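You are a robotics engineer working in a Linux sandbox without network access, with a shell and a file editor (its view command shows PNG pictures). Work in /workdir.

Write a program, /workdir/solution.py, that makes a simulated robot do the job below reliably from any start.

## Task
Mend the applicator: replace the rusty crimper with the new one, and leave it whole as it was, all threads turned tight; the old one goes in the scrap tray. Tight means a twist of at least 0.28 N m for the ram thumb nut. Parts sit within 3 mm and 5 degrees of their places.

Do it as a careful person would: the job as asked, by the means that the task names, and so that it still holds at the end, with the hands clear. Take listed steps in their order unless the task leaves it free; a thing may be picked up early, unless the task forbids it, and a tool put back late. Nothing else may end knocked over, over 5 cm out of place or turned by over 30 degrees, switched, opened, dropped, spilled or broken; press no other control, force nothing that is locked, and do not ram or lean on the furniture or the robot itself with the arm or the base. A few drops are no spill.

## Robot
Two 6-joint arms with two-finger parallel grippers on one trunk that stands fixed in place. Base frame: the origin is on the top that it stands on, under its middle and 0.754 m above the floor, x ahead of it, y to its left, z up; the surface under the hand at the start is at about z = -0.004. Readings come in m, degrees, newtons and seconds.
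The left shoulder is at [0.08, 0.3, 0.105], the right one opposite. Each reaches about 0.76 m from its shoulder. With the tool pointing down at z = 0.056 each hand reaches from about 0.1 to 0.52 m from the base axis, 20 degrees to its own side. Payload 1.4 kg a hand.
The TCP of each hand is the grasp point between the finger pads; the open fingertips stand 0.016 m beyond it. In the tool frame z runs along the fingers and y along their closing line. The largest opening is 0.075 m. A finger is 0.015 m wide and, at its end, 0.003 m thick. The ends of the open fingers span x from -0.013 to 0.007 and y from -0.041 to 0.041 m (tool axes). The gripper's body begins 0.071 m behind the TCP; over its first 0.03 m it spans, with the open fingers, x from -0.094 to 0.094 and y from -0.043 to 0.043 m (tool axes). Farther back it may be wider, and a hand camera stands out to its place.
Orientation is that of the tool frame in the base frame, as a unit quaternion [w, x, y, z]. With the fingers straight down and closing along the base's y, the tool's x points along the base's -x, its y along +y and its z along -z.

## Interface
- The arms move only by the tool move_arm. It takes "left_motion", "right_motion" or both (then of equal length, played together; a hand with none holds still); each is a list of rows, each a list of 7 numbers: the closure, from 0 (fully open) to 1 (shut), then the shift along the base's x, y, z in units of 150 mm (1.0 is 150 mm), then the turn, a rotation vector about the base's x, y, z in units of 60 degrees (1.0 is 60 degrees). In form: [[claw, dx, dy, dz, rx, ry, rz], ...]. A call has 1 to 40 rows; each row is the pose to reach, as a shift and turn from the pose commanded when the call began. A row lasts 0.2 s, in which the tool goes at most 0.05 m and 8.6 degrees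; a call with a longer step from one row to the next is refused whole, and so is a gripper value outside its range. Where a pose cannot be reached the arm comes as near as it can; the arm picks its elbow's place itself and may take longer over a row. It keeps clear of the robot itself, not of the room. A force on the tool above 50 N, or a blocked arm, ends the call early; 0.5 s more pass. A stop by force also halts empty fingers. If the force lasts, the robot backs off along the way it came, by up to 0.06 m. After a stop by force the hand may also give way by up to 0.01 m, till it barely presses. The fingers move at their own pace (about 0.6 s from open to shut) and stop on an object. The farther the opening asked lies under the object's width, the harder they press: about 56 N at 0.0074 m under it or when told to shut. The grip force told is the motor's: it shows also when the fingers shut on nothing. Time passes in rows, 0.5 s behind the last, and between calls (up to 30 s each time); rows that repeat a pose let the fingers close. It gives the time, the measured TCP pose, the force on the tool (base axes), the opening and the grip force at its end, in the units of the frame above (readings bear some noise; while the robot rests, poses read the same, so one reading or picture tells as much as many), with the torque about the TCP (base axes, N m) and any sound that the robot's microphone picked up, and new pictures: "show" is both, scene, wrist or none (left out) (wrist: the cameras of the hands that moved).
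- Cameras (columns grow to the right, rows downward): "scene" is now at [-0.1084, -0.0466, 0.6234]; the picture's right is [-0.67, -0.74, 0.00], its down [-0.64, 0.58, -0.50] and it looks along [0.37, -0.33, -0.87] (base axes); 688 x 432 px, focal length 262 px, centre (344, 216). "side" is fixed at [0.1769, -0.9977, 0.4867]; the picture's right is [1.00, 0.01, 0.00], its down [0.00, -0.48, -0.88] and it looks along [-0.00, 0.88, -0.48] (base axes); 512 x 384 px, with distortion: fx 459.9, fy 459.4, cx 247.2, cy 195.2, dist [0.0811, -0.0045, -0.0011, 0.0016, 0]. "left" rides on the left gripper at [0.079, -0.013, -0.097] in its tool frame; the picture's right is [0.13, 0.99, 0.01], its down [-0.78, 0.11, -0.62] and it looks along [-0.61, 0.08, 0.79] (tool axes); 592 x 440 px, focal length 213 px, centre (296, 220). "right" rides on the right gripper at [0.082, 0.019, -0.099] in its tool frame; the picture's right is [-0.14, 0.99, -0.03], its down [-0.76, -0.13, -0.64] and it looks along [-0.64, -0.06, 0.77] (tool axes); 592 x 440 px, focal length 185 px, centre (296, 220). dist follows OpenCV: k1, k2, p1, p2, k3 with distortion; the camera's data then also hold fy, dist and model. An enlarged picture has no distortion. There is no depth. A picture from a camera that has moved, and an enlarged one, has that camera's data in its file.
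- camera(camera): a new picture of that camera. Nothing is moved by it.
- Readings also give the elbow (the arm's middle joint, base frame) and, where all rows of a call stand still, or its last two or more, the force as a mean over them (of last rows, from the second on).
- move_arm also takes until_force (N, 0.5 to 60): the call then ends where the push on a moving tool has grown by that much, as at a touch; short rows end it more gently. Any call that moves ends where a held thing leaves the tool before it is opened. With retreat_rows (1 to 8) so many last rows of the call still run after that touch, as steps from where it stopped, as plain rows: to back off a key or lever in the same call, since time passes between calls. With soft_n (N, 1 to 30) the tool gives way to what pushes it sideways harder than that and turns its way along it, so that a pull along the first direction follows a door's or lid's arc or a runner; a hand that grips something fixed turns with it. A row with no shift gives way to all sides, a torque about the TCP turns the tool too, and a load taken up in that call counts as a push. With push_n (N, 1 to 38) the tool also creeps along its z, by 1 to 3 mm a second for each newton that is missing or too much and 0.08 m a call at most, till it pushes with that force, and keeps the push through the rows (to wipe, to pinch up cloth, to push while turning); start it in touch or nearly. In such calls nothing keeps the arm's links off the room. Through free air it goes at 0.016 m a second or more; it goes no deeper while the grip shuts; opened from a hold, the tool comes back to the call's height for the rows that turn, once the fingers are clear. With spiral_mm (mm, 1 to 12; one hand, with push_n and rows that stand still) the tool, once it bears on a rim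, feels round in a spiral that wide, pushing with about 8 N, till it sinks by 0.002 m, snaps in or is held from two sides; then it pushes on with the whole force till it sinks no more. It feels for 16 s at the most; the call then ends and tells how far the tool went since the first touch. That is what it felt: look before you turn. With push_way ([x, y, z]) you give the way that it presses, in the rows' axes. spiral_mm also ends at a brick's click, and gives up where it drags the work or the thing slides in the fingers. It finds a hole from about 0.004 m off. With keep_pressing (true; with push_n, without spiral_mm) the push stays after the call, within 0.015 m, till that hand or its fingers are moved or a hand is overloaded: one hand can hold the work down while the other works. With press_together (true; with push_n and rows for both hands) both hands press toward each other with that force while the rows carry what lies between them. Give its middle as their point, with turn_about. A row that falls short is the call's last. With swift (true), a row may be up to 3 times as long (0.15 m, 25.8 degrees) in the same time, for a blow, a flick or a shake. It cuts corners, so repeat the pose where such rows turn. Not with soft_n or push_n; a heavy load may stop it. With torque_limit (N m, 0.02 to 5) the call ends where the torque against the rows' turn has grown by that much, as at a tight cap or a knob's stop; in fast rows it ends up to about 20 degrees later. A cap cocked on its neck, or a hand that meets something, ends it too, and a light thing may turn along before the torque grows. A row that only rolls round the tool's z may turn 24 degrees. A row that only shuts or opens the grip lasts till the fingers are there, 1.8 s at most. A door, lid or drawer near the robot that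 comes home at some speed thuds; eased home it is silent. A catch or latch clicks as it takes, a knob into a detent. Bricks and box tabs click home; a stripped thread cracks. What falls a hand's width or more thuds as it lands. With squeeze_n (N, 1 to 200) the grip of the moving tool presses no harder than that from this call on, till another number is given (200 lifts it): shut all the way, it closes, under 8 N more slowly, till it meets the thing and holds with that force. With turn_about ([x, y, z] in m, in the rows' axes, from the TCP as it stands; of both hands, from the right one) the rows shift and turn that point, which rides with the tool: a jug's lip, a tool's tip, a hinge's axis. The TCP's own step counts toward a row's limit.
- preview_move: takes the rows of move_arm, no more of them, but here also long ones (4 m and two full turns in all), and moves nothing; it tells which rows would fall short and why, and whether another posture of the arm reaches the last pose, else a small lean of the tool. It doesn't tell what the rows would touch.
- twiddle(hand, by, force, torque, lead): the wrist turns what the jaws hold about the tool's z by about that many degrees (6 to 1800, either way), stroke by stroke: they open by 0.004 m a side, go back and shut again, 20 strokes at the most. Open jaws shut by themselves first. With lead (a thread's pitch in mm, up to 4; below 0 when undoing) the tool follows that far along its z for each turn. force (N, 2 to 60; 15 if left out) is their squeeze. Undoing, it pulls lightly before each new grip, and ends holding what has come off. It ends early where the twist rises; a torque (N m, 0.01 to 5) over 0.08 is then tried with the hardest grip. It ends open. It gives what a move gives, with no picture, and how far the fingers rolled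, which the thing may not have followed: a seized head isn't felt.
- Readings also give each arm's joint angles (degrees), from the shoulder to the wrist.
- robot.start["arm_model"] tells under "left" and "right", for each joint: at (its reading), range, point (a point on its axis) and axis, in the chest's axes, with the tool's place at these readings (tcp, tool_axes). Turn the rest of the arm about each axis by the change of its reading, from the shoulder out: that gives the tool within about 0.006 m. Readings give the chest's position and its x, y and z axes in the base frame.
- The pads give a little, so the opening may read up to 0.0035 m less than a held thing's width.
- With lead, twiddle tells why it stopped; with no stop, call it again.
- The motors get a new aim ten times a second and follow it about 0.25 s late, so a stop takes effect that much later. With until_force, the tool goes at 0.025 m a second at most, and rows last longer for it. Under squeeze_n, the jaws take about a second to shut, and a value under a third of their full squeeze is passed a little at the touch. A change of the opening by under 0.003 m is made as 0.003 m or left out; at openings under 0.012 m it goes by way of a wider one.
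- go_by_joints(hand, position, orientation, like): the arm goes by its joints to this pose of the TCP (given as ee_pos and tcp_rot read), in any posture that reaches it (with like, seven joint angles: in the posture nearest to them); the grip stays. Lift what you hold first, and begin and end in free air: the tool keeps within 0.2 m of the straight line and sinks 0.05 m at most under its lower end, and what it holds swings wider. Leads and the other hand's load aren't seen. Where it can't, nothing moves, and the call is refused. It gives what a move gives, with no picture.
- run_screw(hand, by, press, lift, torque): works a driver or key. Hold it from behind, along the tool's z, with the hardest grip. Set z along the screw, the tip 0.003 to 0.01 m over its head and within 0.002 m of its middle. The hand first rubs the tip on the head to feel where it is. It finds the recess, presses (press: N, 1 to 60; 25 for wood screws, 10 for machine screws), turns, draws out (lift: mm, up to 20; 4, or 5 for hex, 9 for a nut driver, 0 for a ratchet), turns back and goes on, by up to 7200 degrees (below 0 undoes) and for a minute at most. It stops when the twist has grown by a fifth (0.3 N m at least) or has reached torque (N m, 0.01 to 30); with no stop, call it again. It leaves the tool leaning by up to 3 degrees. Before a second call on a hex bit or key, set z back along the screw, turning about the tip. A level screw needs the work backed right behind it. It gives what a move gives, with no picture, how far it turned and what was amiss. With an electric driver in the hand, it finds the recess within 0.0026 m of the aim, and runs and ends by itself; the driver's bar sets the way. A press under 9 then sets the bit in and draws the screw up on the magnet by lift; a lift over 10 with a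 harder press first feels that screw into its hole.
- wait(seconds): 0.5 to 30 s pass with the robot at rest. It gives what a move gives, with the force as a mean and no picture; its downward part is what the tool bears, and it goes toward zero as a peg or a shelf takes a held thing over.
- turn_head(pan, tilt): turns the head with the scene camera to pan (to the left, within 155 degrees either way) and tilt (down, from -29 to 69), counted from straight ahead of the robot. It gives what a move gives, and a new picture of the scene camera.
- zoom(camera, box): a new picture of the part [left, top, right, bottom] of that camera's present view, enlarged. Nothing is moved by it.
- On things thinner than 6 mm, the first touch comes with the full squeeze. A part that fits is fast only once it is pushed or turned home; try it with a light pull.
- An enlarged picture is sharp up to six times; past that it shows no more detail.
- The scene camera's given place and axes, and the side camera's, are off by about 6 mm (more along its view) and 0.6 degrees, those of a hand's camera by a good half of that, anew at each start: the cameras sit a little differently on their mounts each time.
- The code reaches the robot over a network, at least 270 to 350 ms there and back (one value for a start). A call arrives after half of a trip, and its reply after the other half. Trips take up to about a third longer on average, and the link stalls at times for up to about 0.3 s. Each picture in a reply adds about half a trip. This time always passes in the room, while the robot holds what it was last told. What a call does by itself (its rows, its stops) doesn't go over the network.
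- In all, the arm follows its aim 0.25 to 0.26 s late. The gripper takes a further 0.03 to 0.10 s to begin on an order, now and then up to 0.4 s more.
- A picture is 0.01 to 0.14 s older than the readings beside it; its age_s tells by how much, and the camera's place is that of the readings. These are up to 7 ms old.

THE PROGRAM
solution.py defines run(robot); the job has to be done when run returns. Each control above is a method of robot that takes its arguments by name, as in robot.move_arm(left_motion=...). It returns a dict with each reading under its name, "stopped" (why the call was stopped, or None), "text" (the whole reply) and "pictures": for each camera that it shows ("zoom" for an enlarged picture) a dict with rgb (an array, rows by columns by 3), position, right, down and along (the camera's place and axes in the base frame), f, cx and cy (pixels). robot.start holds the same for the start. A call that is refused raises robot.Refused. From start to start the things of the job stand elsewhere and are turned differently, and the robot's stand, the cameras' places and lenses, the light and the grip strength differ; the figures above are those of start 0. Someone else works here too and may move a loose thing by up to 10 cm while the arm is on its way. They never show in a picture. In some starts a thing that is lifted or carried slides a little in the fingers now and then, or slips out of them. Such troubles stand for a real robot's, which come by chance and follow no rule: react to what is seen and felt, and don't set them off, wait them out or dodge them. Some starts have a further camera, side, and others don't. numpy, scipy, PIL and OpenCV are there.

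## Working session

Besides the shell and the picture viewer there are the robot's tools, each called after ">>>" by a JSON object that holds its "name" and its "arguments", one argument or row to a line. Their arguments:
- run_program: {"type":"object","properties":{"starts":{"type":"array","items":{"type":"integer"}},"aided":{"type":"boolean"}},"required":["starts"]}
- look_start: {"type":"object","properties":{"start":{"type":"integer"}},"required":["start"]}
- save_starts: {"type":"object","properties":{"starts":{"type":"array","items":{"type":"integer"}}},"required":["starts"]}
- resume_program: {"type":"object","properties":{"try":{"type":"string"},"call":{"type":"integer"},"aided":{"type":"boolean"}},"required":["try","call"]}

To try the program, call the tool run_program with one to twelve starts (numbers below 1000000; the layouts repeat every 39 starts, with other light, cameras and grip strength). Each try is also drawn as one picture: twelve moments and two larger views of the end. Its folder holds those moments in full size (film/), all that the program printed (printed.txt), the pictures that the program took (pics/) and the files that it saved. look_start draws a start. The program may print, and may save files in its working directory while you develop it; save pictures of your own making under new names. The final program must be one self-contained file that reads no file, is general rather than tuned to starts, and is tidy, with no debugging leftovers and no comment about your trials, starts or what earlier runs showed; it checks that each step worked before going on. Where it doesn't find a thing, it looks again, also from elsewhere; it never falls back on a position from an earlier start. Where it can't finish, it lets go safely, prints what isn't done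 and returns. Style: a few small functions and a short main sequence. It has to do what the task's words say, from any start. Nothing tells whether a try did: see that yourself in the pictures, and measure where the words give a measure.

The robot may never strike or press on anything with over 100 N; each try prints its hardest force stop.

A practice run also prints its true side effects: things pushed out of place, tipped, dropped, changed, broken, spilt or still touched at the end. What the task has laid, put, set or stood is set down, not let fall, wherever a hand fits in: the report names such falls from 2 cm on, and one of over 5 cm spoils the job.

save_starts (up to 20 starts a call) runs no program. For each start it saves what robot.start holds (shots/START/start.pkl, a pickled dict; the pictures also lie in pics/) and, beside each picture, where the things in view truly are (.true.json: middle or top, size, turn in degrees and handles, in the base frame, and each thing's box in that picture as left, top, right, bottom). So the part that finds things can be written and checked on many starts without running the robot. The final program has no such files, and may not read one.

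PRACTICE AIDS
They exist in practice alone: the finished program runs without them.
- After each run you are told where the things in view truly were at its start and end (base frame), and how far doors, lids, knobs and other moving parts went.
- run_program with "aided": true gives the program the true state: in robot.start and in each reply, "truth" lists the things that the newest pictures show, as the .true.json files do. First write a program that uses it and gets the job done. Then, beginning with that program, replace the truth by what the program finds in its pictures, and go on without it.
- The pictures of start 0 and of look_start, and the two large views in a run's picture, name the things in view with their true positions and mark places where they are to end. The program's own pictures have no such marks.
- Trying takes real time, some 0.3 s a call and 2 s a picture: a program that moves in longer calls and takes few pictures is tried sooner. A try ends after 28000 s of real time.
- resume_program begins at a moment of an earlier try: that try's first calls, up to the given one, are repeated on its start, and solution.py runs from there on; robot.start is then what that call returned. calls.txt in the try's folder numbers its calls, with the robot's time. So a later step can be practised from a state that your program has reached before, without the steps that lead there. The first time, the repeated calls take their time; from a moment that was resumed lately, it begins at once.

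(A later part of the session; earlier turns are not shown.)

```bash
cd /workdir && wc -l dev/sol.py && sed -n 1,420p dev/sol.py
```

```text
1222 dev/sol.py
"""Mend the applicator: change its rusty crimper for the new one.

Lengths are in mm and angles in degrees; a pose is a 4 x 4 matrix. The hand's
camera finds everything by fitting the things' edges to its pictures.
"""
from collections import namedtuple
from contextlib import suppress
from itertools import product

import cv2
import numpy as np
from numpy.linalg import inv, norm
from scipy.optimize import least_squares
from scipy.spatial import ConvexHull
from scipy.spatial.transform import Rotation


class Trouble(Exception):
    """A step did not work."""


# ---------------------------------------------------------------- poses

def pose(shift=(0, 0, 0), turn=(0, 0, 0)):
    T = np.eye(4)
    T[:3, :3] = cv2.Rodrigues(np.radians(np.array(turn, float)))[0]
    T[:3, 3] = shift
    return T


def level(place, yaw=0):
    return pose(place, (0, 0, yaw))


def step(x):
    return pose(x[:3], x[3:])


def as_step(T):
    return np.r_[T[:3, 3], Rotation.from_matrix(T[:3, :3]).as_rotvec(degrees=True)]


def difference(A, B):
    """Shift and turn, in base axes, that lead from pose B to pose A."""
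    return np.r_[A[:3, 3] - B[:3, 3], as_step(A @ inv(B))[3:]]


def moved(T, points):
    return np.asarray(points, float) @ T[:3, :3].T + T[:3, 3]


def raised(T, by):
    return pose((0, 0, by)) @ T


def heading(T):
    return np.degrees(np.arctan2(T[1, 0], T[0, 0]))


def tilt(T):
    return np.degrees(np.arccos(min(1, abs(T[2, 2]))))


def apart(A, B):
    return norm(A[:2, 3] - B[:2, 3])


def nearest(poses, T):
    return int(np.argmin([norm(difference(other, T)) for other in poses]))


def between(A, B, pace, turn):
    """Even steps from pose A to pose B."""
    way = difference(B, A)
    n = int(max(norm(way[:3]) / pace, norm(way[3:]) / turn)) + 1
    return [pose(A[:3, 3] + way[:3] * t, way[3:] * t) @ pose(-A[:3, 3]) @ A for t in np.arange(1, n + 1) / n]


def pointing_down(place, yaw):
    """The hand with its fingers down and its camera toward yaw."""
    return level(place, yaw) @ pose(turn=(180, 0, 0))


# ---------------------------------------------------------------- shapes
# An edge sample is a point, a tangent and a sign that tells whether the inner
# side is the brighter (1), the darker (-1) or either (0). Solids are convex.

Shape = namedtuple("Shape", "edges solids")
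SEAT, THICK, STUD_X, STUD_TOP, FINGERTIP = 30, 8, 25, 74.5, 14.7
NUT_HEIGHT, THREAD, PITCH, TRAY_FLOOR, TRAY_RIM = 15, 6, 1, 4, 27
NOTCH = 4    # the smallest step by which a nut is turned


def lines(corners, z=None, bright=0, gap=1.5, closed=True, most=99):
    corners = np.array([c if z is None else (*c, z) for c in corners], float)
    rows = []
    for a, b in zip(corners, np.roll(corners, -1, 0) if closed else corners[1:]):
        n = int(np.clip(norm(b - a) / gap, 1, most))
        rows += [[*(a + (b - a) * (i + .5) / n), *((b - a) / norm(b - a)), bright] for i in range(n)]
    return np.array(rows)


def ring(x, y, z, radius, bright=0, n=20):
    a = np.arange(n) * 2 * np.pi / n
    c, s, o = np.cos(a), np.sin(a), np.zeros(n)
    return np.c_[x + radius * c, y + radius * s, o + z, -s, c, o, o + bright]


def oblong(x0, x1, y0, y1):
    return [(x0, y0), (x1, y0), (x1, y1), (x0, y1)]


def prism(corners, z0, z1):
    return np.array([(c[0], c[1], z) for c in corners for z in (z0, z1)], float)


def sized(shape, scale):
    return Shape(shape.edges * ([scale] * 3 + [1] * 4), [s * scale for s in shape.solids])


def upset(shape, turn):
    """A shape turned so, and set on the table."""
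    T = pose(turn=turn) @ pose((0, 0, -shape.solids[0][:, 2].mean()))
    T = raised(T, -moved(T, np.vstack(shape.solids))[:, 2].min())
    points, tangents, signs = np.hsplit(shape.edges, [3, 6])
    return Shape(np.c_[moved(T, points), tangents @ T[:3, :3].T, signs], [moved(T, s) for s in shape.solids])


def plate_shape(width, nose, bore=3.5):
    """A flat part with two holes; nose is its outline's right half ahead of them."""
    half = [(-34, -width / 2)] + nose
    outline = half + [(x, -y) for x, y in half[::-1]]
    holes = [ring(x, 0, THICK, bore, n=24) for x in (-STUD_X, STUD_X)]
    return Shape(np.vstack([lines(outline, THICK, gap=1.1, most=18)] + holes), [prism(outline, 0, THICK)])


def wire_frame(solid):
    """All edges of a prism."""
    across = [lines(pair, gap=1.5, closed=False) for pair in solid.reshape(-1, 2, 3)]
    return Shape(np.vstack([lines(solid[::2], gap=3), lines(solid[1::2], gap=3), *across]), [solid])


def finger_shape(gap):
    outline = [(-44, 1.9, -29.1), (-17.3, .1, 1), (-4.8, .1, 14.75), (5.85, .1, 14.6),
               (6.1, 2.8, 14.75), (6.45, 7.65, -12.95), (6.65, 26.7, -58.9)]
    knuckle = [(6.5, 0, -13), (6.5, 7.7, -13), (-30, 0, -13), (-30, 7.7, -13)]
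    solids = [np.vstack([knuckle, prism(oblong(-5, 6, 0, 2.8), 14, 14.7)]),
              np.vstack([knuckle, prism(oblong(-72, 6.7, 0, 27), -75, -59)])]
    edges = lines(outline, bright=1, gap=1, closed=False) + [0, gap / 2, 0, 0, 0, 0, 0]
    return Shape(np.vstack([edges, edges * [1, -1, 1, 1, -1, 1, -1]]),
                 [(s + [0, gap / 2, 0]) * [1, side, 1] for s in solids for side in (1, -1)])


BODY = Shape(
    np.vstack([lines([(-112, y), (82, y)], 9, gap=4, closed=False) for y in (-45, 45)]
              + [lines([(x, -37), (x, 37)], 9, gap=4, closed=False) for x in (-120, 90)]
              + [ring(x, y, 13.95, 2.05, -1) for x in (-108, 78) for y in (-34, 34)]
              + [ring(-58, y, 25.05, 1.6, -1) for y in (-21.5, 21.5)]
              + [lines(oblong(-12.05, 32.05, -38.5, -25.4), 10.1, 1),
                 lines(oblong(-77, -65, -14.1, 14.1), 38.3, gap=2.5)]),
    [prism(oblong(-120, 90, -45, 45), 0, 9), prism(oblong(-85, 48, -14, 14), 9, 26),
     prism(oblong(-70, -46, -29, 29), 9, 22), prism(oblong(-77, -65, -14, 14), 9, 38.3),
     prism(oblong(-116, -78, -17, 17), 9, 42)])
NUT = Shape(np.vstack([ring(0, 0, NUT_HEIGHT, 12.2, n=48), ring(0, 0, NUT_HEIGHT, 3.1, n=32)]),
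            [prism(ring(0, 0, 0, 12.5, n=12), 5, NUT_HEIGHT), prism(ring(0, 0, 0, 6.7, n=12), 0, 5)])
NUT_BELOW = Shape(np.vstack([ring(0, 0, 5, 12.2, n=40), ring(0, 0, 0, 6.55, n=40), ring(0, 0, 0, 3.35)]), NUT.solids)
NUT_KNURL = [lines(prism([tooth], 5, NUT_HEIGHT), gap=2, closed=False) for tooth in ring(0, 0, 0, 12.4, n=16)]
NUT_BESIDE = Shape(np.vstack([NUT.edges, NUT_BELOW.edges, *NUT_KNURL]), NUT.solids)
STACK = Shape(np.zeros((0, 7)), [prism(oblong(-34, 68, -12, 12), SEAT, 54), prism(oblong(-37, 37, -13, 13), SEAT, 78)])
STUDS = Shape(np.zeros((0, 7)), [prism(ring(x, 0, 0, 2.5, n=8), SEAT, STUD_TOP) for x in (-STUD_X, STUD_X)])
CRIMPER = plate_shape(20, [(52, -10), (68, -7), (68, -3.8), (64, -2.5), (56.3, -1.8)])
SPACER = plate_shape(22, [(34, -11)])
PUNCH = plate_shape(24, [(46, -12), (62, -7.1), (62, -5.8), (58, -4.3), (49.8, -3.3)])
CLAMP = plate_shape(26, [(34, -13)])


# ---------------------------------------------------------------- vision

Match = namedtuple("Match", "pose support info")


def hidden(points, eye, solids, margin):
    """Which points cannot be seen from eye for the solids, grown by margin."""
    out = np.zeros(len(points), bool)
    for solid in solids:
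        planes = ConvexHull(solid).equations
        far = planes[:, :3] @ eye + planes[:, 3] - margin
        near = points @ planes[:, :3].T + planes[:, 3] - margin
        cross = near / (near - far + 1e-12)
        enter = np.where(near > 0, np.where(far < 0, cross, 2), 0).max(1)
        out |= enter < np.where((near <= 0) & (far > 0), cross, 1).min(1)
    return out


def camera_pose(data):
    T = pose(1000 * np.array(data["position"]))
    T[:3, :3] = Rotation.from_matrix(np.c_[data["right"], data["down"], data["along"]]).as_matrix()
    return T


def edge_maps(image):
    """How clear an edge there is at each pixel, for eight directions across it."""
    gx, gy = (cv2.Sobel(image, -1, *d, scale=.25) for d in ((1, 0), (0, 1)))
    maps = []
    for a in np.arange(8) * np.pi / 8:
        c, s = float(np.cos(a)), float(np.sin(a))
        across = norm(gx * c + gy * s, axis=2) - 1.5 * norm(gy * c - gx * s, axis=2)
        clear = np.clip((across / (image.mean(2) + 40) - .03) / .12, 0, 1)
        maps.append(cv2.GaussianBlur(cv2.dilate(clear, np.ones((3, 3))), (0, 0), 1))
    return maps


class Picture:
    """A picture, the camera's true pose, and the solids that ride in front of it."""

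    def __init__(self, data, camera, screens):
        self.image = cv2.GaussianBlur(data["rgb"].astype("f4"), (0, 0), .8)
        self.f, self.centre = data["f"], np.array([data["cx"], data["cy"]]) - .5
        self.size = np.array(self.image.shape[1::-1])
        self.told, self.camera, self.screens = camera_pose(data), camera, screens

    def pixels(self, points):
        local = (points - self.camera[:3, 3]) @ self.camera[:3, :3]
        return local[..., :2] / np.maximum(local[..., 2:], 1) * self.f + self.centre

    def colours(self, uv):
        return cv2.remap(self.image, uv.astype("f4"), None, cv2.INTER_LINEAR, borderMode=cv2.BORDER_REPLICATE)

    def shows(self, points, others=()):
        uv = self.pixels(points)
        inside = np.all((uv > 4) & (uv < self.size - 5), 1)
        return inside & ~hidden(points, self.camera[:3, 3], [*self.screens, *others], 1.5)

    def from_above(self, frame, grid):
        """The picture laid onto a frame's x-y plane (rows along y), and where that is valid."""
        uv = self.pixels(moved(frame, np.stack(np.broadcast_arrays(grid[None], grid[:, None], 0), -1)))
        clear = np.ones(self.image.shape[:2], "u1")
        for solid in self.screens:
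            cv2.fillConvexPoly(clear, cv2.convexHull(self.pixels(solid).astype("i4")), 0)
        clear = cv2.erode(clear, np.ones((9, 9)), borderValue=0)
        return self.colours(uv), cv2.remap(clear, uv.astype("f4"), None, cv2.INTER_NEAREST) > 0

    def steps(self, uv, normal, bright, reach):
        """Where, and how clearly, the colour steps along each normal."""
        offsets = np.arange(-reach - 2, reach + 3.)
        line = uv[:, None] + offsets[:, None] * normal[:, None]
        side = (normal[:, ::-1] * [1, -1])[:, None]
        colour = sum(self.colours(line + k * side) for k in (-1, 0, 1)) / 3
        slope = colour[:, 2:] - colour[:, :-2]
        size = norm(slope, axis=2)
        a, b, c = size[:, :-2], size[:, 1:-1], size[:, 2:]
        peak = (b > a) & (b >= c) & (slope[:, 1:-1].sum(2) * bright[:, None] >= 0)
        where = offsets[2:-2] + np.clip((c - a) / np.maximum(4 * b - 2 * a - 2 * c, 1e-6), -.5, .5)
        return where, peak * np.clip((b / (colour[:, 2:-2].mean(2) + 40) - .04) / .2, 0, 1)

    def facing(self, shape, at):
        """The edges that a shape does not hide itself."""
        return shape.edges[~hidden(shape.edges[:, :3], (inv(at) @ self.camera)[:3, 3], shape.solids, -.3)]

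    def fit(self, shape, guess, spread, reach=3, others=(), share=0):
        """Draw a shape onto the edges within reach of it; spread is the guess's uncertainty.

        The support is the part of its edges in view that were met; at least this share counts as in view.
        """
        edges = self.facing(shape, guess)
        points = moved(guess, edges[:, :3])
        edges = edges[self.shows(points, others)]
        if len(edges) < .2 * len(shape.edges):
            return Match(guess, 0, None)

        def trace(x, ahead=0):
            return self.pixels(moved(guess @ step(x), edges[:, :3] + ahead * edges[:, 3:6]))

        x, rows, prior = np.zeros(6), np.arange(len(edges)), np.diag(1 / np.square(spread))
        widest = max(4, reach * self.f / norm(points.mean(0) - self.camera[:3, 3]))
        for span in np.geomspace(widest, 3, 4).round():
            uv = trace(x)
            normal = (trace(x, .1) - uv)[:, ::-1] * [1, -1]
            normal /= norm(normal, axis=1, keepdims=True) + 1e-9
            where, strength = self.steps(uv, normal, edges[:, 6], span)
            J = np.array([((trace(x + .01 * e) - uv) * normal).sum(1) / .01 for e in np.eye(6)]).T
            start = x
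            for width in span * np.array([.6, .5, .4, .3, .25, .25]):
                miss = where - (J @ (x - start))[:, None]
                weight = strength / (1 + (miss / width) ** 2) ** 2 / 2
                best = weight.argmax(1)
                miss, weight = miss[rows, best], weight[rows, best]
                info = J.T @ (J * weight[:, None])
                x = x + np.linalg.solve(info + prior, J.T @ (weight * miss) - prior @ x)
        met = (abs(miss) < 1.2) & (weight > .02)
        return Match(guess @ step(x), met.sum() / max(len(met), share * len(shape.edges)), info)

    def candidates(self, shape, poses, radius, cell, count):
        """Of these poses, shifted sideways by up to radius, those at which a shape meets the most edges."""
        eye, top = self.camera[:3, 3], np.median(moved(poses[0], shape.edges[:, :3])[:, 2])
        frame = pose((*poses[0][:2, 3], top))
        n, rim = int(radius / cell), int((norm(shape.edges[:, :3], axis=1).max() + 10) / cell)
        image, valid = self.from_above(frame, cell * np.arange(-n - rim, n + rim + 1))
        if not valid[rim:-rim, rim:-rim].any():
            return []
        maps = [m * valid for m in edge_maps(image)]
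        votes = np.zeros((len(poses), 2 * n + 1, 2 * n + 1), "f4")
        for at, tally in zip(poses, votes):
            edges = self.facing(shape, at)[::2]
            rays = [moved(at, edges[:, :3] + ahead * edges[:, 3:6]) - eye for ahead in (0, .1)]
            a, b = [(eye + ray * (top - eye[2]) / ray[:, 2:] - frame[:3, 3])[:, :2] for ray in rays]
            ways = (np.arctan2(*(b - a).T[::-1]) * 8 / np.pi + 4).round().astype(int) % 8
            for (u, v), way in zip(np.clip((a / cell).round().astype(int) + rim, 0, 2 * rim), ways):
                tally += maps[way][v:v + 2 * n + 1, u:u + 2 * n + 1]
            tally /= max(len(edges), len(shape.edges) / 4)
        best, found = votes.max(0), []
        while len(found) < count and best.max() > .25:
            v, u = np.unravel_index(best.argmax(), best.shape)
            found.append(pose(((u - n) * cell, (v - n) * cell, 0)) @ poses[votes[:, v, u].argmax()])
            cv2.circle(best, (int(u), int(v)), 6, 0, -1)
        return found


def best_of(matches):
    return max(matches, key=lambda m: m.support, default=Match(None, 0, None))


# ---------------------------------------------------------------- the arm

class Arm:
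    """One arm, moved and read in true poses: its readings corrected by a model of their errors."""
    JOINTS = [0, 1, 3, 4, 5, 6]
    STICK = np.array([.4, .6, .75, .45, .35, .5])    # how far friction lets each joint lag

    def __init__(self, robot, side):
        self.robot, self.side, self.reply = robot, side, robot.start
        model, chest = robot.start["arm_model"][side], 1000 * np.array(robot.start["chest position"])
        self.home, self.limits, axes, points = (
            np.array(model[key], float)[self.JOINTS] for key in ("at", "range", "axis", "point"))
        self.axes, self.points = axes / norm(axes, axis=1, keepdims=True), 1000 * points + chest
        self.tool = pose(1000 * np.array(model["tcp"]) + chest)
        self.tool[:3, :3] = Rotation.from_matrix(np.transpose(model["tool_axes"])).as_matrix()
        self.foot = self.points[0] * [1, 1, 0]
        self.set_errors(np.zeros(16))
        self.aim, self.opening, self.load = self.told, 75, []
        self.lens = robot.camera(camera=side)["pictures"][side]
        self.told_mount = self.mount = inv(self.told) @ camera_pose(self.lens)

    def read(self, name):
        return np.array(self.reply[f"{self.side}_{name}"])

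    @property
    def joints(self):
        return self.read("joint angles")[self.JOINTS]

    @property
    def gap(self):
        return 1000 * self.read("finger_gap")

    @property
    def told(self):
        turn = Rotation.from_quat(np.roll(self.read("tcp_rot"), -1)).as_rotvec(degrees=True)
        return pose(1000 * self.read("ee_pos"), turn)

    @property
    def hand(self):
        return self.corrected(self.told, self.joints)

    def forward(self, joints):
        """The tool's pose at these joint angles, and its motion per degree of each."""
        T, axes, points = np.eye(4), [], []
        for axis, point, angle in zip(self.axes, self.points, joints - self.home):
            axes.append(T[:3, :3] @ axis)
            points.append(moved(T, point))
            turn = pose(point, axis * angle)
            turn[:3, 3] -= turn[:3, :3] @ point
            T = T @ turn
        T = T @ self.tool
        return T, np.c_[np.radians(np.cross(axes, T[:3, 3] - np.array(points))), axes].T

    def set_errors(self, x):
        """The joints' zeros, the hand's seat, the foot's tilt, and how shoulder and elbow sag with the lever."""
        self.offsets, self.flange = x[:6], step(x[6:12])
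        self.stand = pose(self.foot, (*x[12:14], 0)) @ pose(-self.foot)
        self.sag = np.r_[0, x[14:16] + [.25, .45], 0, 0, 0] / 250

    def corrected(self, told, joints):
        plain, J = self.forward(joints)
        true, _ = self.forward(joints + self.offsets - self.sag * np.degrees(J[2]))
        return self.stand @ true @ inv(plain) @ told @ self.flange

    def solve(self, hand):
        """The joint readings at which the hand truly has this pose, and their room to the limits."""
        wrist = moved(hand, moved(inv(self.tool), self.points[5])) - self.foot
        bearing = np.degrees(np.arctan2(wrist[1], wrist[0]))
        roll = (heading(hand) - bearing) % 360 - 180
        joints = np.array([bearing * np.sign(self.axes[0, 2]), 10, 80, 85, 90, roll * np.sign(self.axes[5, 2])])
        for _ in range(25):
            told, J = self.forward(joints)
            miss = difference(hand, self.corrected(told, joints))
            if norm(miss) < .02:
                return joints, min((joints - self.limits[:, 0]).min(), (self.limits[:, 1] - joints).min())
            joints = joints + np.clip(np.linalg.lstsq(J, miss, rcond=None)[0], -20, 20)
        return joints, -90

    def aim_for(self, hand):
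        """The pose that the motors read when the hand truly has this one."""
        return self.forward(self.solve(hand)[0])[0]

    def rows(self, aims, opening):
        rows, before = [], np.zeros(3)
        for aim in aims:
            shift, turn = np.split(difference(aim, self.aim), 2)
            before = min(turn, turn * (1 - 360 / max(norm(turn), 1e-9)), key=lambda r: norm(r - before))
            rows.append(np.r_[1 - opening / 75, shift / 150, before / 60].tolist())
        return {f"{self.side}_motion": rows}

    def follow(self, ways, pace=30, turn=8, **options):
        """Go through these aims; tells whether it got to the end."""
        aims = [aim for a, b in zip([self.aim] + ways, ways) for aim in between(a, b, pace, turn)]
        for first in range(0, len(aims), 40):
            batch = aims[first:first + 40]
            self.reply = self.robot.move_arm(**self.rows(batch, self.opening), **options)
            self.aim = batch[-1]
            short = "out of reach" in self.reply["text"] and norm(difference(self.told, self.aim)) > 4
```

```bash
cd /workdir && sed -n 420,800p dev/sol.py
```

```text
            short = "out of reach" in self.reply["text"] and norm(difference(self.told, self.aim)) > 4
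            if short or self.reply["stopped"]:
                self.aim = self.told
                return False
        return True

    def route(self, hand, floor=lambda at: 0):
        """Aims that lead to a pose by the joints, on the way no lower than the floor."""
        start, end = self.joints, np.clip(self.solve(hand)[0], *(self.limits + [2, -2]).T)
        n = int(abs(end - start) @ [1, .7, .7, 0, 1, 1] / 15) + 3
        ways = [self.forward(joints)[0] for joints in np.linspace(start, end, n)]
        goal = ways[-1].copy()
        sag = goal[2, 3] - self.corrected(goal, end)[2, 3]
        for way, z in zip(ways, np.linspace(self.told[2, 3], goal[2, 3], n)):
            way[2, 3] = max(z, floor(way) + sag)
        return ways + [goal]

    def reaches(self, hands, opening):
        """Whether the hand, so far open, can go through these poses."""
        if min(self.solve(hand)[1] for hand in hands) < 2:
            return False
        aims = self.route(hands[0]) + [self.aim_for(hand) for hand in hands[1:]]
        return "every row is in reach" in self.robot.preview_move(**self.rows(aims[-40:], opening))["text"]

    def slide(self, hand, pace=8):
        """Go straight to a pose, each joint led by as much as it will lag."""
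        start, end = self.solve(self.hand)[0], self.solve(hand)[0]
        lead = self.STICK * np.tanh(8 * (end - start) / max(1, abs(end - start).max()))
        return self.follow([self.forward(joints + lead)[0] for joints in (start, end)], pace)

    def settle(self, hand, within=.8):
        """Come to rest at a pose: a dying wiggle frees the joints from their friction."""
        joints, trim = self.solve(hand)[0], np.eye(4)
        wiggle = [self.forward(joints + self.STICK * [1, 1, -1, 1, 1, 1] * size)[0]
                  for size in [*(2.6 * (-.87) ** np.arange(12)), 0]]
        for _ in range(4):
            aims = [aim @ trim for aim in wiggle]
            arrived = self.follow(between(self.aim, aims[-1], 10, 6) + aims, 45)
            miss = difference(self.hand, hand)
            trim = trim @ step(as_step(inv(self.told) @ wiggle[-1]) * (1 if norm(miss) > 1.5 else .4))
            if not arrived or norm(self.read("force")) > 15 or norm(miss * [1, 1, .8, .4, .4, .4]) < within:
                break
        if norm(miss[:3]) > 3:
            raise Trouble("the hand did not get to its place")
        if arrived:
            self.aim = self.aim @ inv(trim)

    def grip(self, opening):
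        self.opening = float(opening)
        self.follow([self.aim] * 2)

    def look(self, solids=None, margin=10, box=None):
        """A picture of the hand's camera, enlarged to just show these solids."""
        whole = Picture(self.lens, self.hand @ self.mount, [])
        if solids is not None:
            uv = np.clip(whole.pixels(np.vstack(solids)), 0, whole.size)
            least = max(.25, whole.f / 3.2 / norm(np.vstack(solids).mean(0) - whole.camera[:3, 3]))
            half = whole.size / 2 * np.clip(((np.ptp(uv, axis=0) + 2 * margin) / whole.size).max(), least, .95)
            middle = np.clip((uv.min(0) + uv.max(0)) / 2, half, whole.size - half)
            box = np.r_[middle - half, middle + half] / np.tile(whole.size, 2)
        if box is None:
            data = self.robot.camera(camera=self.side)["pictures"][self.side]
        else:
            box = [int(v) for v in box * np.tile(whole.size, 2)]
            data = self.robot.zoom(camera=self.side, box=box)["pictures"]["zoom"]
        hand = self.corrected(camera_pose(data) @ inv(self.told_mount), self.joints)
        return Picture(data, hand @ self.mount, [moved(hand, s) for s in finger_shape(self.gap).solids + self.load])

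    def polar(self, T):
        """Bearing and distance of a pose from the arm's foot."""
        x, y, _ = T[:3, 3] - self.foot
        return np.degrees(np.arctan2(y, x)), np.hypot(x, y)

    def lookout(self, bearing, distance, height=150, lean=0):
        """A pose from which the camera looks outward over the bench."""
        return level(self.foot, bearing) @ pose((distance, 0, height), (0, -lean, 0)) @ pointing_down((0, 0, 0), 180)


# ---------------------------------------------------------------- calibration

def measure_mount(arm):
    """Find how the camera truly sits on the hand, from the fingers at two openings."""
    seen = []
    for opening in (22, 75):
        arm.grip(opening)
        fingers = finger_shape(opening)
        picture = arm.look([moved(arm.hand, fingers.edges[fingers.edges[:, 2] > -35, :3])])
        picture.camera, picture.screens = arm.told_mount, []
        guesses = [pose((x, y, 0)) for x in (-4, 0, 4) for y in (-4, 0, 4)]
        match = best_of(picture.fit(fingers, g, [4, 4, 4, .3, .3, .3], 4) for g in guesses)
        if match.support < .6:
            return False
        seen.append(match)
    info = sum(m.info for m in seen) + np.diag(1 / np.square([4, 4, 4, .25, .25, .25]))
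    error = np.linalg.solve(info, sum(m.info @ as_step(m.pose) for m in seen))
    arm.mount = inv(step(error)) @ arm.told_mount
    return True


def spot_body(picture, scale, around, radius, yaws):
    """The applicator in a picture whose camera may be some degrees off."""
    body, stack = sized(BODY, scale), sized(STACK, scale)

    def fit(guess, reach):
        return picture.fit(body, guess, [20, 20, 20, 4, 4, 4], reach, [moved(guess, s) for s in stack.solids])

    guesses = picture.candidates(body, [level(around, yaw) for yaw in yaws], radius, 2.5, 8)
    rough = [fit(guess, reach) for guess in guesses for reach in (6, 14)]
    return best_of(fit(m.pose, 4) for m in rough)


def adjust(arm, views):
    """Fit the arm's errors and the applicator's pose and size to all views of it."""
    first = views[0][0] @ arm.mount @ views[0][2]
    spread = np.r_[.3, .7, .7, 3, 3, 3, [.7] * 3, [.2] * 3, 1.5, 1.5, .3, .3, 50, 50, 20, 10, .06]

    def apply(x):
        arm.set_errors(x[:16])
        return level(first[:3, 3] * [1, 1, 0] + x[16:19], heading(first) + x[19]), 1 + x[20]

    def misses(x):
        body, scale = apply(x)
        rows = []
        for told, joints, seen in views:
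            seen = pose(seen[:3, 3] * (scale - 1)) @ seen
            found = arm.corrected(told, joints) @ arm.mount @ seen
            rows.append(as_step(inv(body) @ found) / [.5, .4, .4, .2, .2, .2])
        return np.r_[np.ravel(rows), x / spread]

    return apply(least_squares(misses, 0 * spread, x_scale=spread, loss="soft_l1", f_scale=2).x)


def find_applicator(arms):
    """The arm that has the applicator before it, and a first view of that."""
    for bearing, distance in ((0, 170), (30, 190), (-30, 190), (0, 240), (0, 130)):
        for arm in arms:
            arm.set_errors(np.zeros(16))
            arm.follow(arm.route(arm.lookout(bearing, distance)))
            picture = arm.look()
            match = best_of(spot_body(picture, 1, arm.foot + [220, 0, z], 230, range(0, 360, 4))
                            for z in range(-30, 31, 15))
            if match.support > .82:
                return arm, picture, match
    raise Trouble("the applicator was not found")


def calibrate(arm, picture, match):
    """Look at the applicator from all round; gives the corrected arm, and the applicator's pose and size."""
    def view(scale):
        seen = inv(picture.camera) @ match.pose
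        seen[:3, 3] /= scale
        return picture.told @ inv(arm.told_mount), arm.joints, seen

    views = [view(1)]
    body, scale = adjust(arm, views)
    mounted = False
    for out, aside, height, roll in ((0, 0, 150, 0), (0, 0, 120, 50), (0, 0, 115, 95), (-20, -90, 125, 70),
                                     (45, 0, 140, 0), (-45, 0, 115, 0), (0, 0, 145, -50), (0, 0, 115, -95),
                                     (-20, 100, 125, -70)):
        bearing, distance = arm.polar(body)
        place = (max(distance + out, 125), aside, body[2, 3] + height)
        arm.follow(arm.route(level(arm.foot, bearing) @ pointing_down(place, 180 + roll)))
        mounted = mounted or measure_mount(arm)
        picture = arm.look([moved(body, s * scale) for s in BODY.solids], 25 if len(views) < 4 else 10)
        match = spot_body(picture, scale, body[:3, 3], 40, heading(body) + np.arange(-9, 10, 3))
        if match.support > .75:
            views.append(view(scale))
            body, scale = adjust(arm, views)
    if len(views) < 6 or not mounted:
        raise Trouble("the applicator could not be measured")
    return arm, *adjust(arm, views[1:])


# ---------------------------------------------------------------- the parts

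Sighting = namedtuple("Sighting", "pose support face")
UPRIGHT, ON_SIDE, UPSIDE_DOWN = range(3)


class Part:
    """A part of the applicator: its looks, its place in it, and where and on which face it was last seen."""

    def __init__(self, name, shape, scale, home, hues=None):
        self.name, self.hues, self.is_nut = name, hues, shape is NUT
        if self.is_nut:
            faces = [shape, upset(NUT_BESIDE, (0, 90, 0)), upset(NUT_BELOW, (0, 180, 0))]
            self.yaws = [[0], range(0, 360, 15), [0]]
        else:
            faces = [shape, upset(wire_frame(shape.solids[0]), (90, 0, 0))]
            self.yaws = [range(-90, 90 if shape is SPACER or shape is CLAMP else 270, 5)] * 2
        self.shapes = [sized(face, scale) for face in faces]
        self.home, self.pose, self.face = pose(np.multiply(home, scale)), None, 0
        self.mounted, self.lost = True, False
        self.free_turns = 0    # how far a nut is known to run before it meets its seat
        self.reach, self.width, _ = self.shape.solids[0].max(0) * [1, 2, 1]

    @property
    def shape(self):
        return self.shapes[self.face]

    def solids(self, at=None):
        return [moved(self.pose if at is None else at, s) for s in self.shape.solids]

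    def holds(self):
        """Upright poses of the hand that holds the part by its middle, in the part's frame."""
        if self.is_nut:
            yaws = (180, 0) if self.face == ON_SIDE else (180, 0, 270, 225, 315)
            return [pointing_down((0, 0, 6 - self.face + FINGERTIP), yaw) @ pose((3, 0, 0)) for yaw in yaws]
        return [pointing_down((0, 0, 1.5 + FINGERTIP), yaw) for yaw in (180, 0) if not self.face]

    def awkward_holds(self, bearing):
        """Holds off the middle, askew, or leaning along the bearing from the arm; the plainest first."""
        across = inv(self.pose)[:3, :3] @ level((0, 0, 0), bearing)[:3, 1]
        ways = product([0] if self.is_nut else (0, 25, -22, 45), (0, 8, -15, 15, -30), (0, 20, -20, 45, -45))
        return [pose((x, 0, abs(lean) / 20), across * lean) @ level((0, 0, 0), skew) @ hold
                for x, lean, skew in sorted(ways, key=lambda way: np.abs(way) @ [.4, 2, .7])
                if abs(skew) / 2 - 33 < x < self.reach - 8 - abs(skew) / 2 for hold in self.holds()]

    def opening(self, hold):
        """How wide the fingers open to go round the part."""
        return self.width + 14 + (0 if self.is_nut else 35 * abs(hold[0, 1]))

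    def has_colour(self, picture, corners):
        spots = lines((corners + corners.mean(0)) / 2, gap=3)[:, :3]
        colour = np.median(picture.colours(picture.pixels(spots)[None]), axis=1, keepdims=True)
        hue, saturation, _ = cv2.cvtColor(colour, cv2.COLOR_RGB2HSV)[0, 0]
        return saturation < .35 if self.hues is None else saturation > .3 and self.hues[0] < hue < self.hues[1]


def is_red(image):
    hue, saturation, _ = cv2.split(cv2.cvtColor(image, cv2.COLOR_RGB2HSV))
    return (abs(hue - 180) > 165) & (saturation > .52)


def spot_tray(picture, z):
    """The pose of the red tray's floor, if all of the tray is in the picture."""
    frame, grid = pose((*picture.camera[:2, 3], z + TRAY_RIM)), np.arange(-450, 450, 2.)
    image, valid = picture.from_above(frame, grid)
    red = (valid & is_red(image)).astype("u1")
    red = cv2.morphologyEx(cv2.medianBlur(red, 3), cv2.MORPH_CLOSE, np.ones((25, 25)))
    for outline in cv2.findContours(red, cv2.RETR_EXTERNAL, cv2.CHAIN_APPROX_SIMPLE)[0]:
        middle, (a, b), angle = cv2.minAreaRect(grid[outline].astype("f4"))
        if 125 < max(a, b) < 200 and 72 < min(a, b) < 130:
            return frame @ level((*middle, TRAY_FLOOR - TRAY_RIM), angle + 90 * (b > a))
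    return None


def bare_table(picture, frame, grid):
    """Where a picture shows nothing but the table, on a grid in a frame's plane."""
    image, valid = picture.from_above(frame, grid)
    smooth = valid & (np.max(edge_maps(image), axis=0) < .35)
    tint = cv2.blur(image / (image.sum(2, keepdims=True) + 1), (3, 3))
    near = np.hypot(*np.meshgrid(grid, grid)) < 200
    return smooth & (norm(tint - np.median(tint[smooth & near], axis=0), axis=2) < .04)


# ---------------------------------------------------------------- the bench

class Bench:
    """What the arm knows of the bench, and how it finds, takes and sets down parts there."""
    # How uncertain a part's pose is, along and about its axes.
    LEVEL, LEANING = [8, 8, 8, .3, .3, 8], [8, 8, 8, 15, 15, 8]
    GROUNDED, IN_HAND = [8, 8, .3, .3, .3, 8], [3, .7, .7, .7, 1.5, 1.5]

    def __init__(self, arm, body, scale):
        self.arm, self.body, self.scale = arm, body, scale
        self.nuts = [Part("thumb nut", NUT, scale, (x, 0, SEAT + 4 * THICK)) for x in (STUD_X, -STUD_X)]
        self.plates = [Part("clamp plate", CLAMP, scale, (0, 0, SEAT + 3 * THICK)),
                       Part("outer punch", PUNCH, scale, (0, 0, SEAT + 2 * THICK)),
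                       Part("blue spacer", SPACER, scale, (0, 0, SEAT + THICK), (190, 250))]
        self.rusty = Part("rusty crimper", CRIMPER, scale, (0, 0, SEAT), (5, 32))
        self.new = Part("new crimper", CRIMPER, scale, (0, 0, SEAT), (32, 70))
        self.parts = [*self.nuts, *self.plates, self.rusty, self.new]
        for part in self.parts:
            part.pose = body @ part.home
        self.new.pose, self.new.mounted, self.new.lost = body @ pose((180, 0, 0)), False, True
        self.held, self.hold, self.tray = None, None, body @ pose((-230, 0, 0))

    def fixed(self, shape):
        return [moved(self.body, s * self.scale) for s in shape.solids]

    def over_studs(self, part, by):
        """How far above its seat a part is when it clears the studs by so much."""
        return STUD_TOP * self.scale + by - part.home[2, 3]

    def floor(self, at):
        """The height at which the hand and its load pass over everything."""
        distance = apart(at, self.body) - (self.held.reach if self.held else 40)
        return self.body[2, 3] + 32 + self.scale * np.interp(distance, [55, 120], [80, 42])

    def travel(self, hand):
        self.arm.follow(self.arm.route(hand, self.floor))
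        self.check_load()

    def lookouts(self, near):
        """Poses from which all within reach is seen, those for the surroundings of near first."""
        poses = [self.arm.lookout(bearing, 190) for bearing in (-90, -45, 0, 45, 90)]
        poses += [self.arm.lookout(bearing, 260, 210, 15) for bearing in (-80, -50, -17, 17, 50, 80)]
        return sorted(poses, key=lambda hand: apart(hand @ pose((0, 0, hand[2, 3])), near))

    def survey(self, near):
        """Pictures of the bench, from one place after another."""
        for hand, left in product(self.lookouts(near), (.2, 0, .4)):
            self.look_from(hand)
            yield self.arm.look(box=np.array([left, 0, left + .6, .6]))

    def look_from(self, hand):
        if norm(difference(self.arm.hand, hand)) > 25:
            self.travel(hand)
        if not self.held and self.arm.opening < 75:
            self.arm.grip(75)

    def height(self, at):
        """How far a pose is above the table, or above the applicator's base."""
        x, y, z = (inv(self.body) @ at)[:3, 3] / self.scale
        return z - (9 if -120 < x < 90 and abs(y) < 45 else 1)

    def is_vacant(self, part, at):
        """Whether a part can be there: it is neither in the applicator nor in another part's place."""
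        inner = moved(at, [(0, 0, 10)])
        others = [p for p in self.parts if p is not part and not p.lost]
        return not hidden(inner, inner[0] + [0, 0, 1], self.fixed(BODY), 0)[0] and all(
            apart(at, p.pose) > 12 or p.mounted and at[2, 3] > p.pose[2, 3] + 4 for p in others)

    def spot(self, part, picture, around, radius, cell):
        """The best sighting of a part within a radius, whichever way it lies."""
        screens = self.fixed(STUDS) + [s for p in self.parts if p.mounted and p is not part for s in p.solids()]
        sightings = []
        for face, (shape, yaws) in enumerate(zip(part.shapes, part.yaws)):
            def fit(guess, spread):
                matches = [picture.fit(shape, guess, spread, n * cell, screens, .45) for n in (2, 4)]
                return best_of(m for m in matches if self.is_vacant(part, m.pose))

            layers = [[level(around + [0, 0, z], heading(part.pose) + yaw) for yaw in yaws] for z in (-5, 5)]
            guesses = [guess for poses in layers for guess in picture.candidates(shape, poses, radius, cell, 3)]
            best = best_of(fit(g, self.LEVEL) for g in guesses if part.has_colour(picture, moved(g, shape.solids[0])))
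            if best.support > .35:
                height = self.height(best.pose)
                if face == ON_SIDE or part.is_nut and height < 4:
                    ways = [(fit(raised(best.pose, -height), self.GROUNDED), 0)]
                else:
                    ways = [(best, 0), (fit(best.pose, self.LEANING), .1)]
                sightings += [Sighting(match.pose, match.support - doubt, face) for match, doubt in ways]
        return best_of(sightings)

    def sight(self, part):
        """Look closely where a part should be, and note how it lies; tells whether it is there."""
        seen = self.spot(part, self.arm.look(part.solids(), 25), part.pose[:3, 3], 40, 1.2)
        part.lost = seen.support < .65
        if not part.lost:
            part.pose, part.face = seen.pose, seen.face
        return not part.lost

    def confirm(self, part, seen):
        """Whether close looks from two places agree with a sighting."""
        part.pose, part.face = seen.pose, seen.face
        if not self.sight(part):
            return False
        first = part.pose
        for hand in [hand for hand in self.lookouts(first) if apart(hand, self.arm.hand) > 40][:2]:
            self.look_from(hand)
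            if self.sight(part) and apart(part.pose, first) < 10:
                return True
        part.lost = True
        return False

    def find(self, part):
        """Search the table and the top of the applicator for a part."""
        places = [(x, y, 6) for x in range(-420, 421, 140) for y in range(-280, 281, 140)]
        places += [(0, 0, z) for z in (30, 50, 70)]
        for picture in self.survey(part.pose):
            sightings = [self.spot(part, picture, place, 72, 1.8) for place in moved(self.body, places)]
            for seen in sorted(sightings, key=lambda s: -s.support)[:3]:
                if seen.support > .5 and self.confirm(part, seen):
                    seat = self.body @ part.home
                    if apart(part.pose, seat) < 5 and part.pose[2, 3] < seat[2, 3] + self.over_studs(part, -4):
                        part.pose, part.mounted = seat, True
                    return
        raise Trouble(f"the {part.name} was not found")

    def find_tray(self):
```

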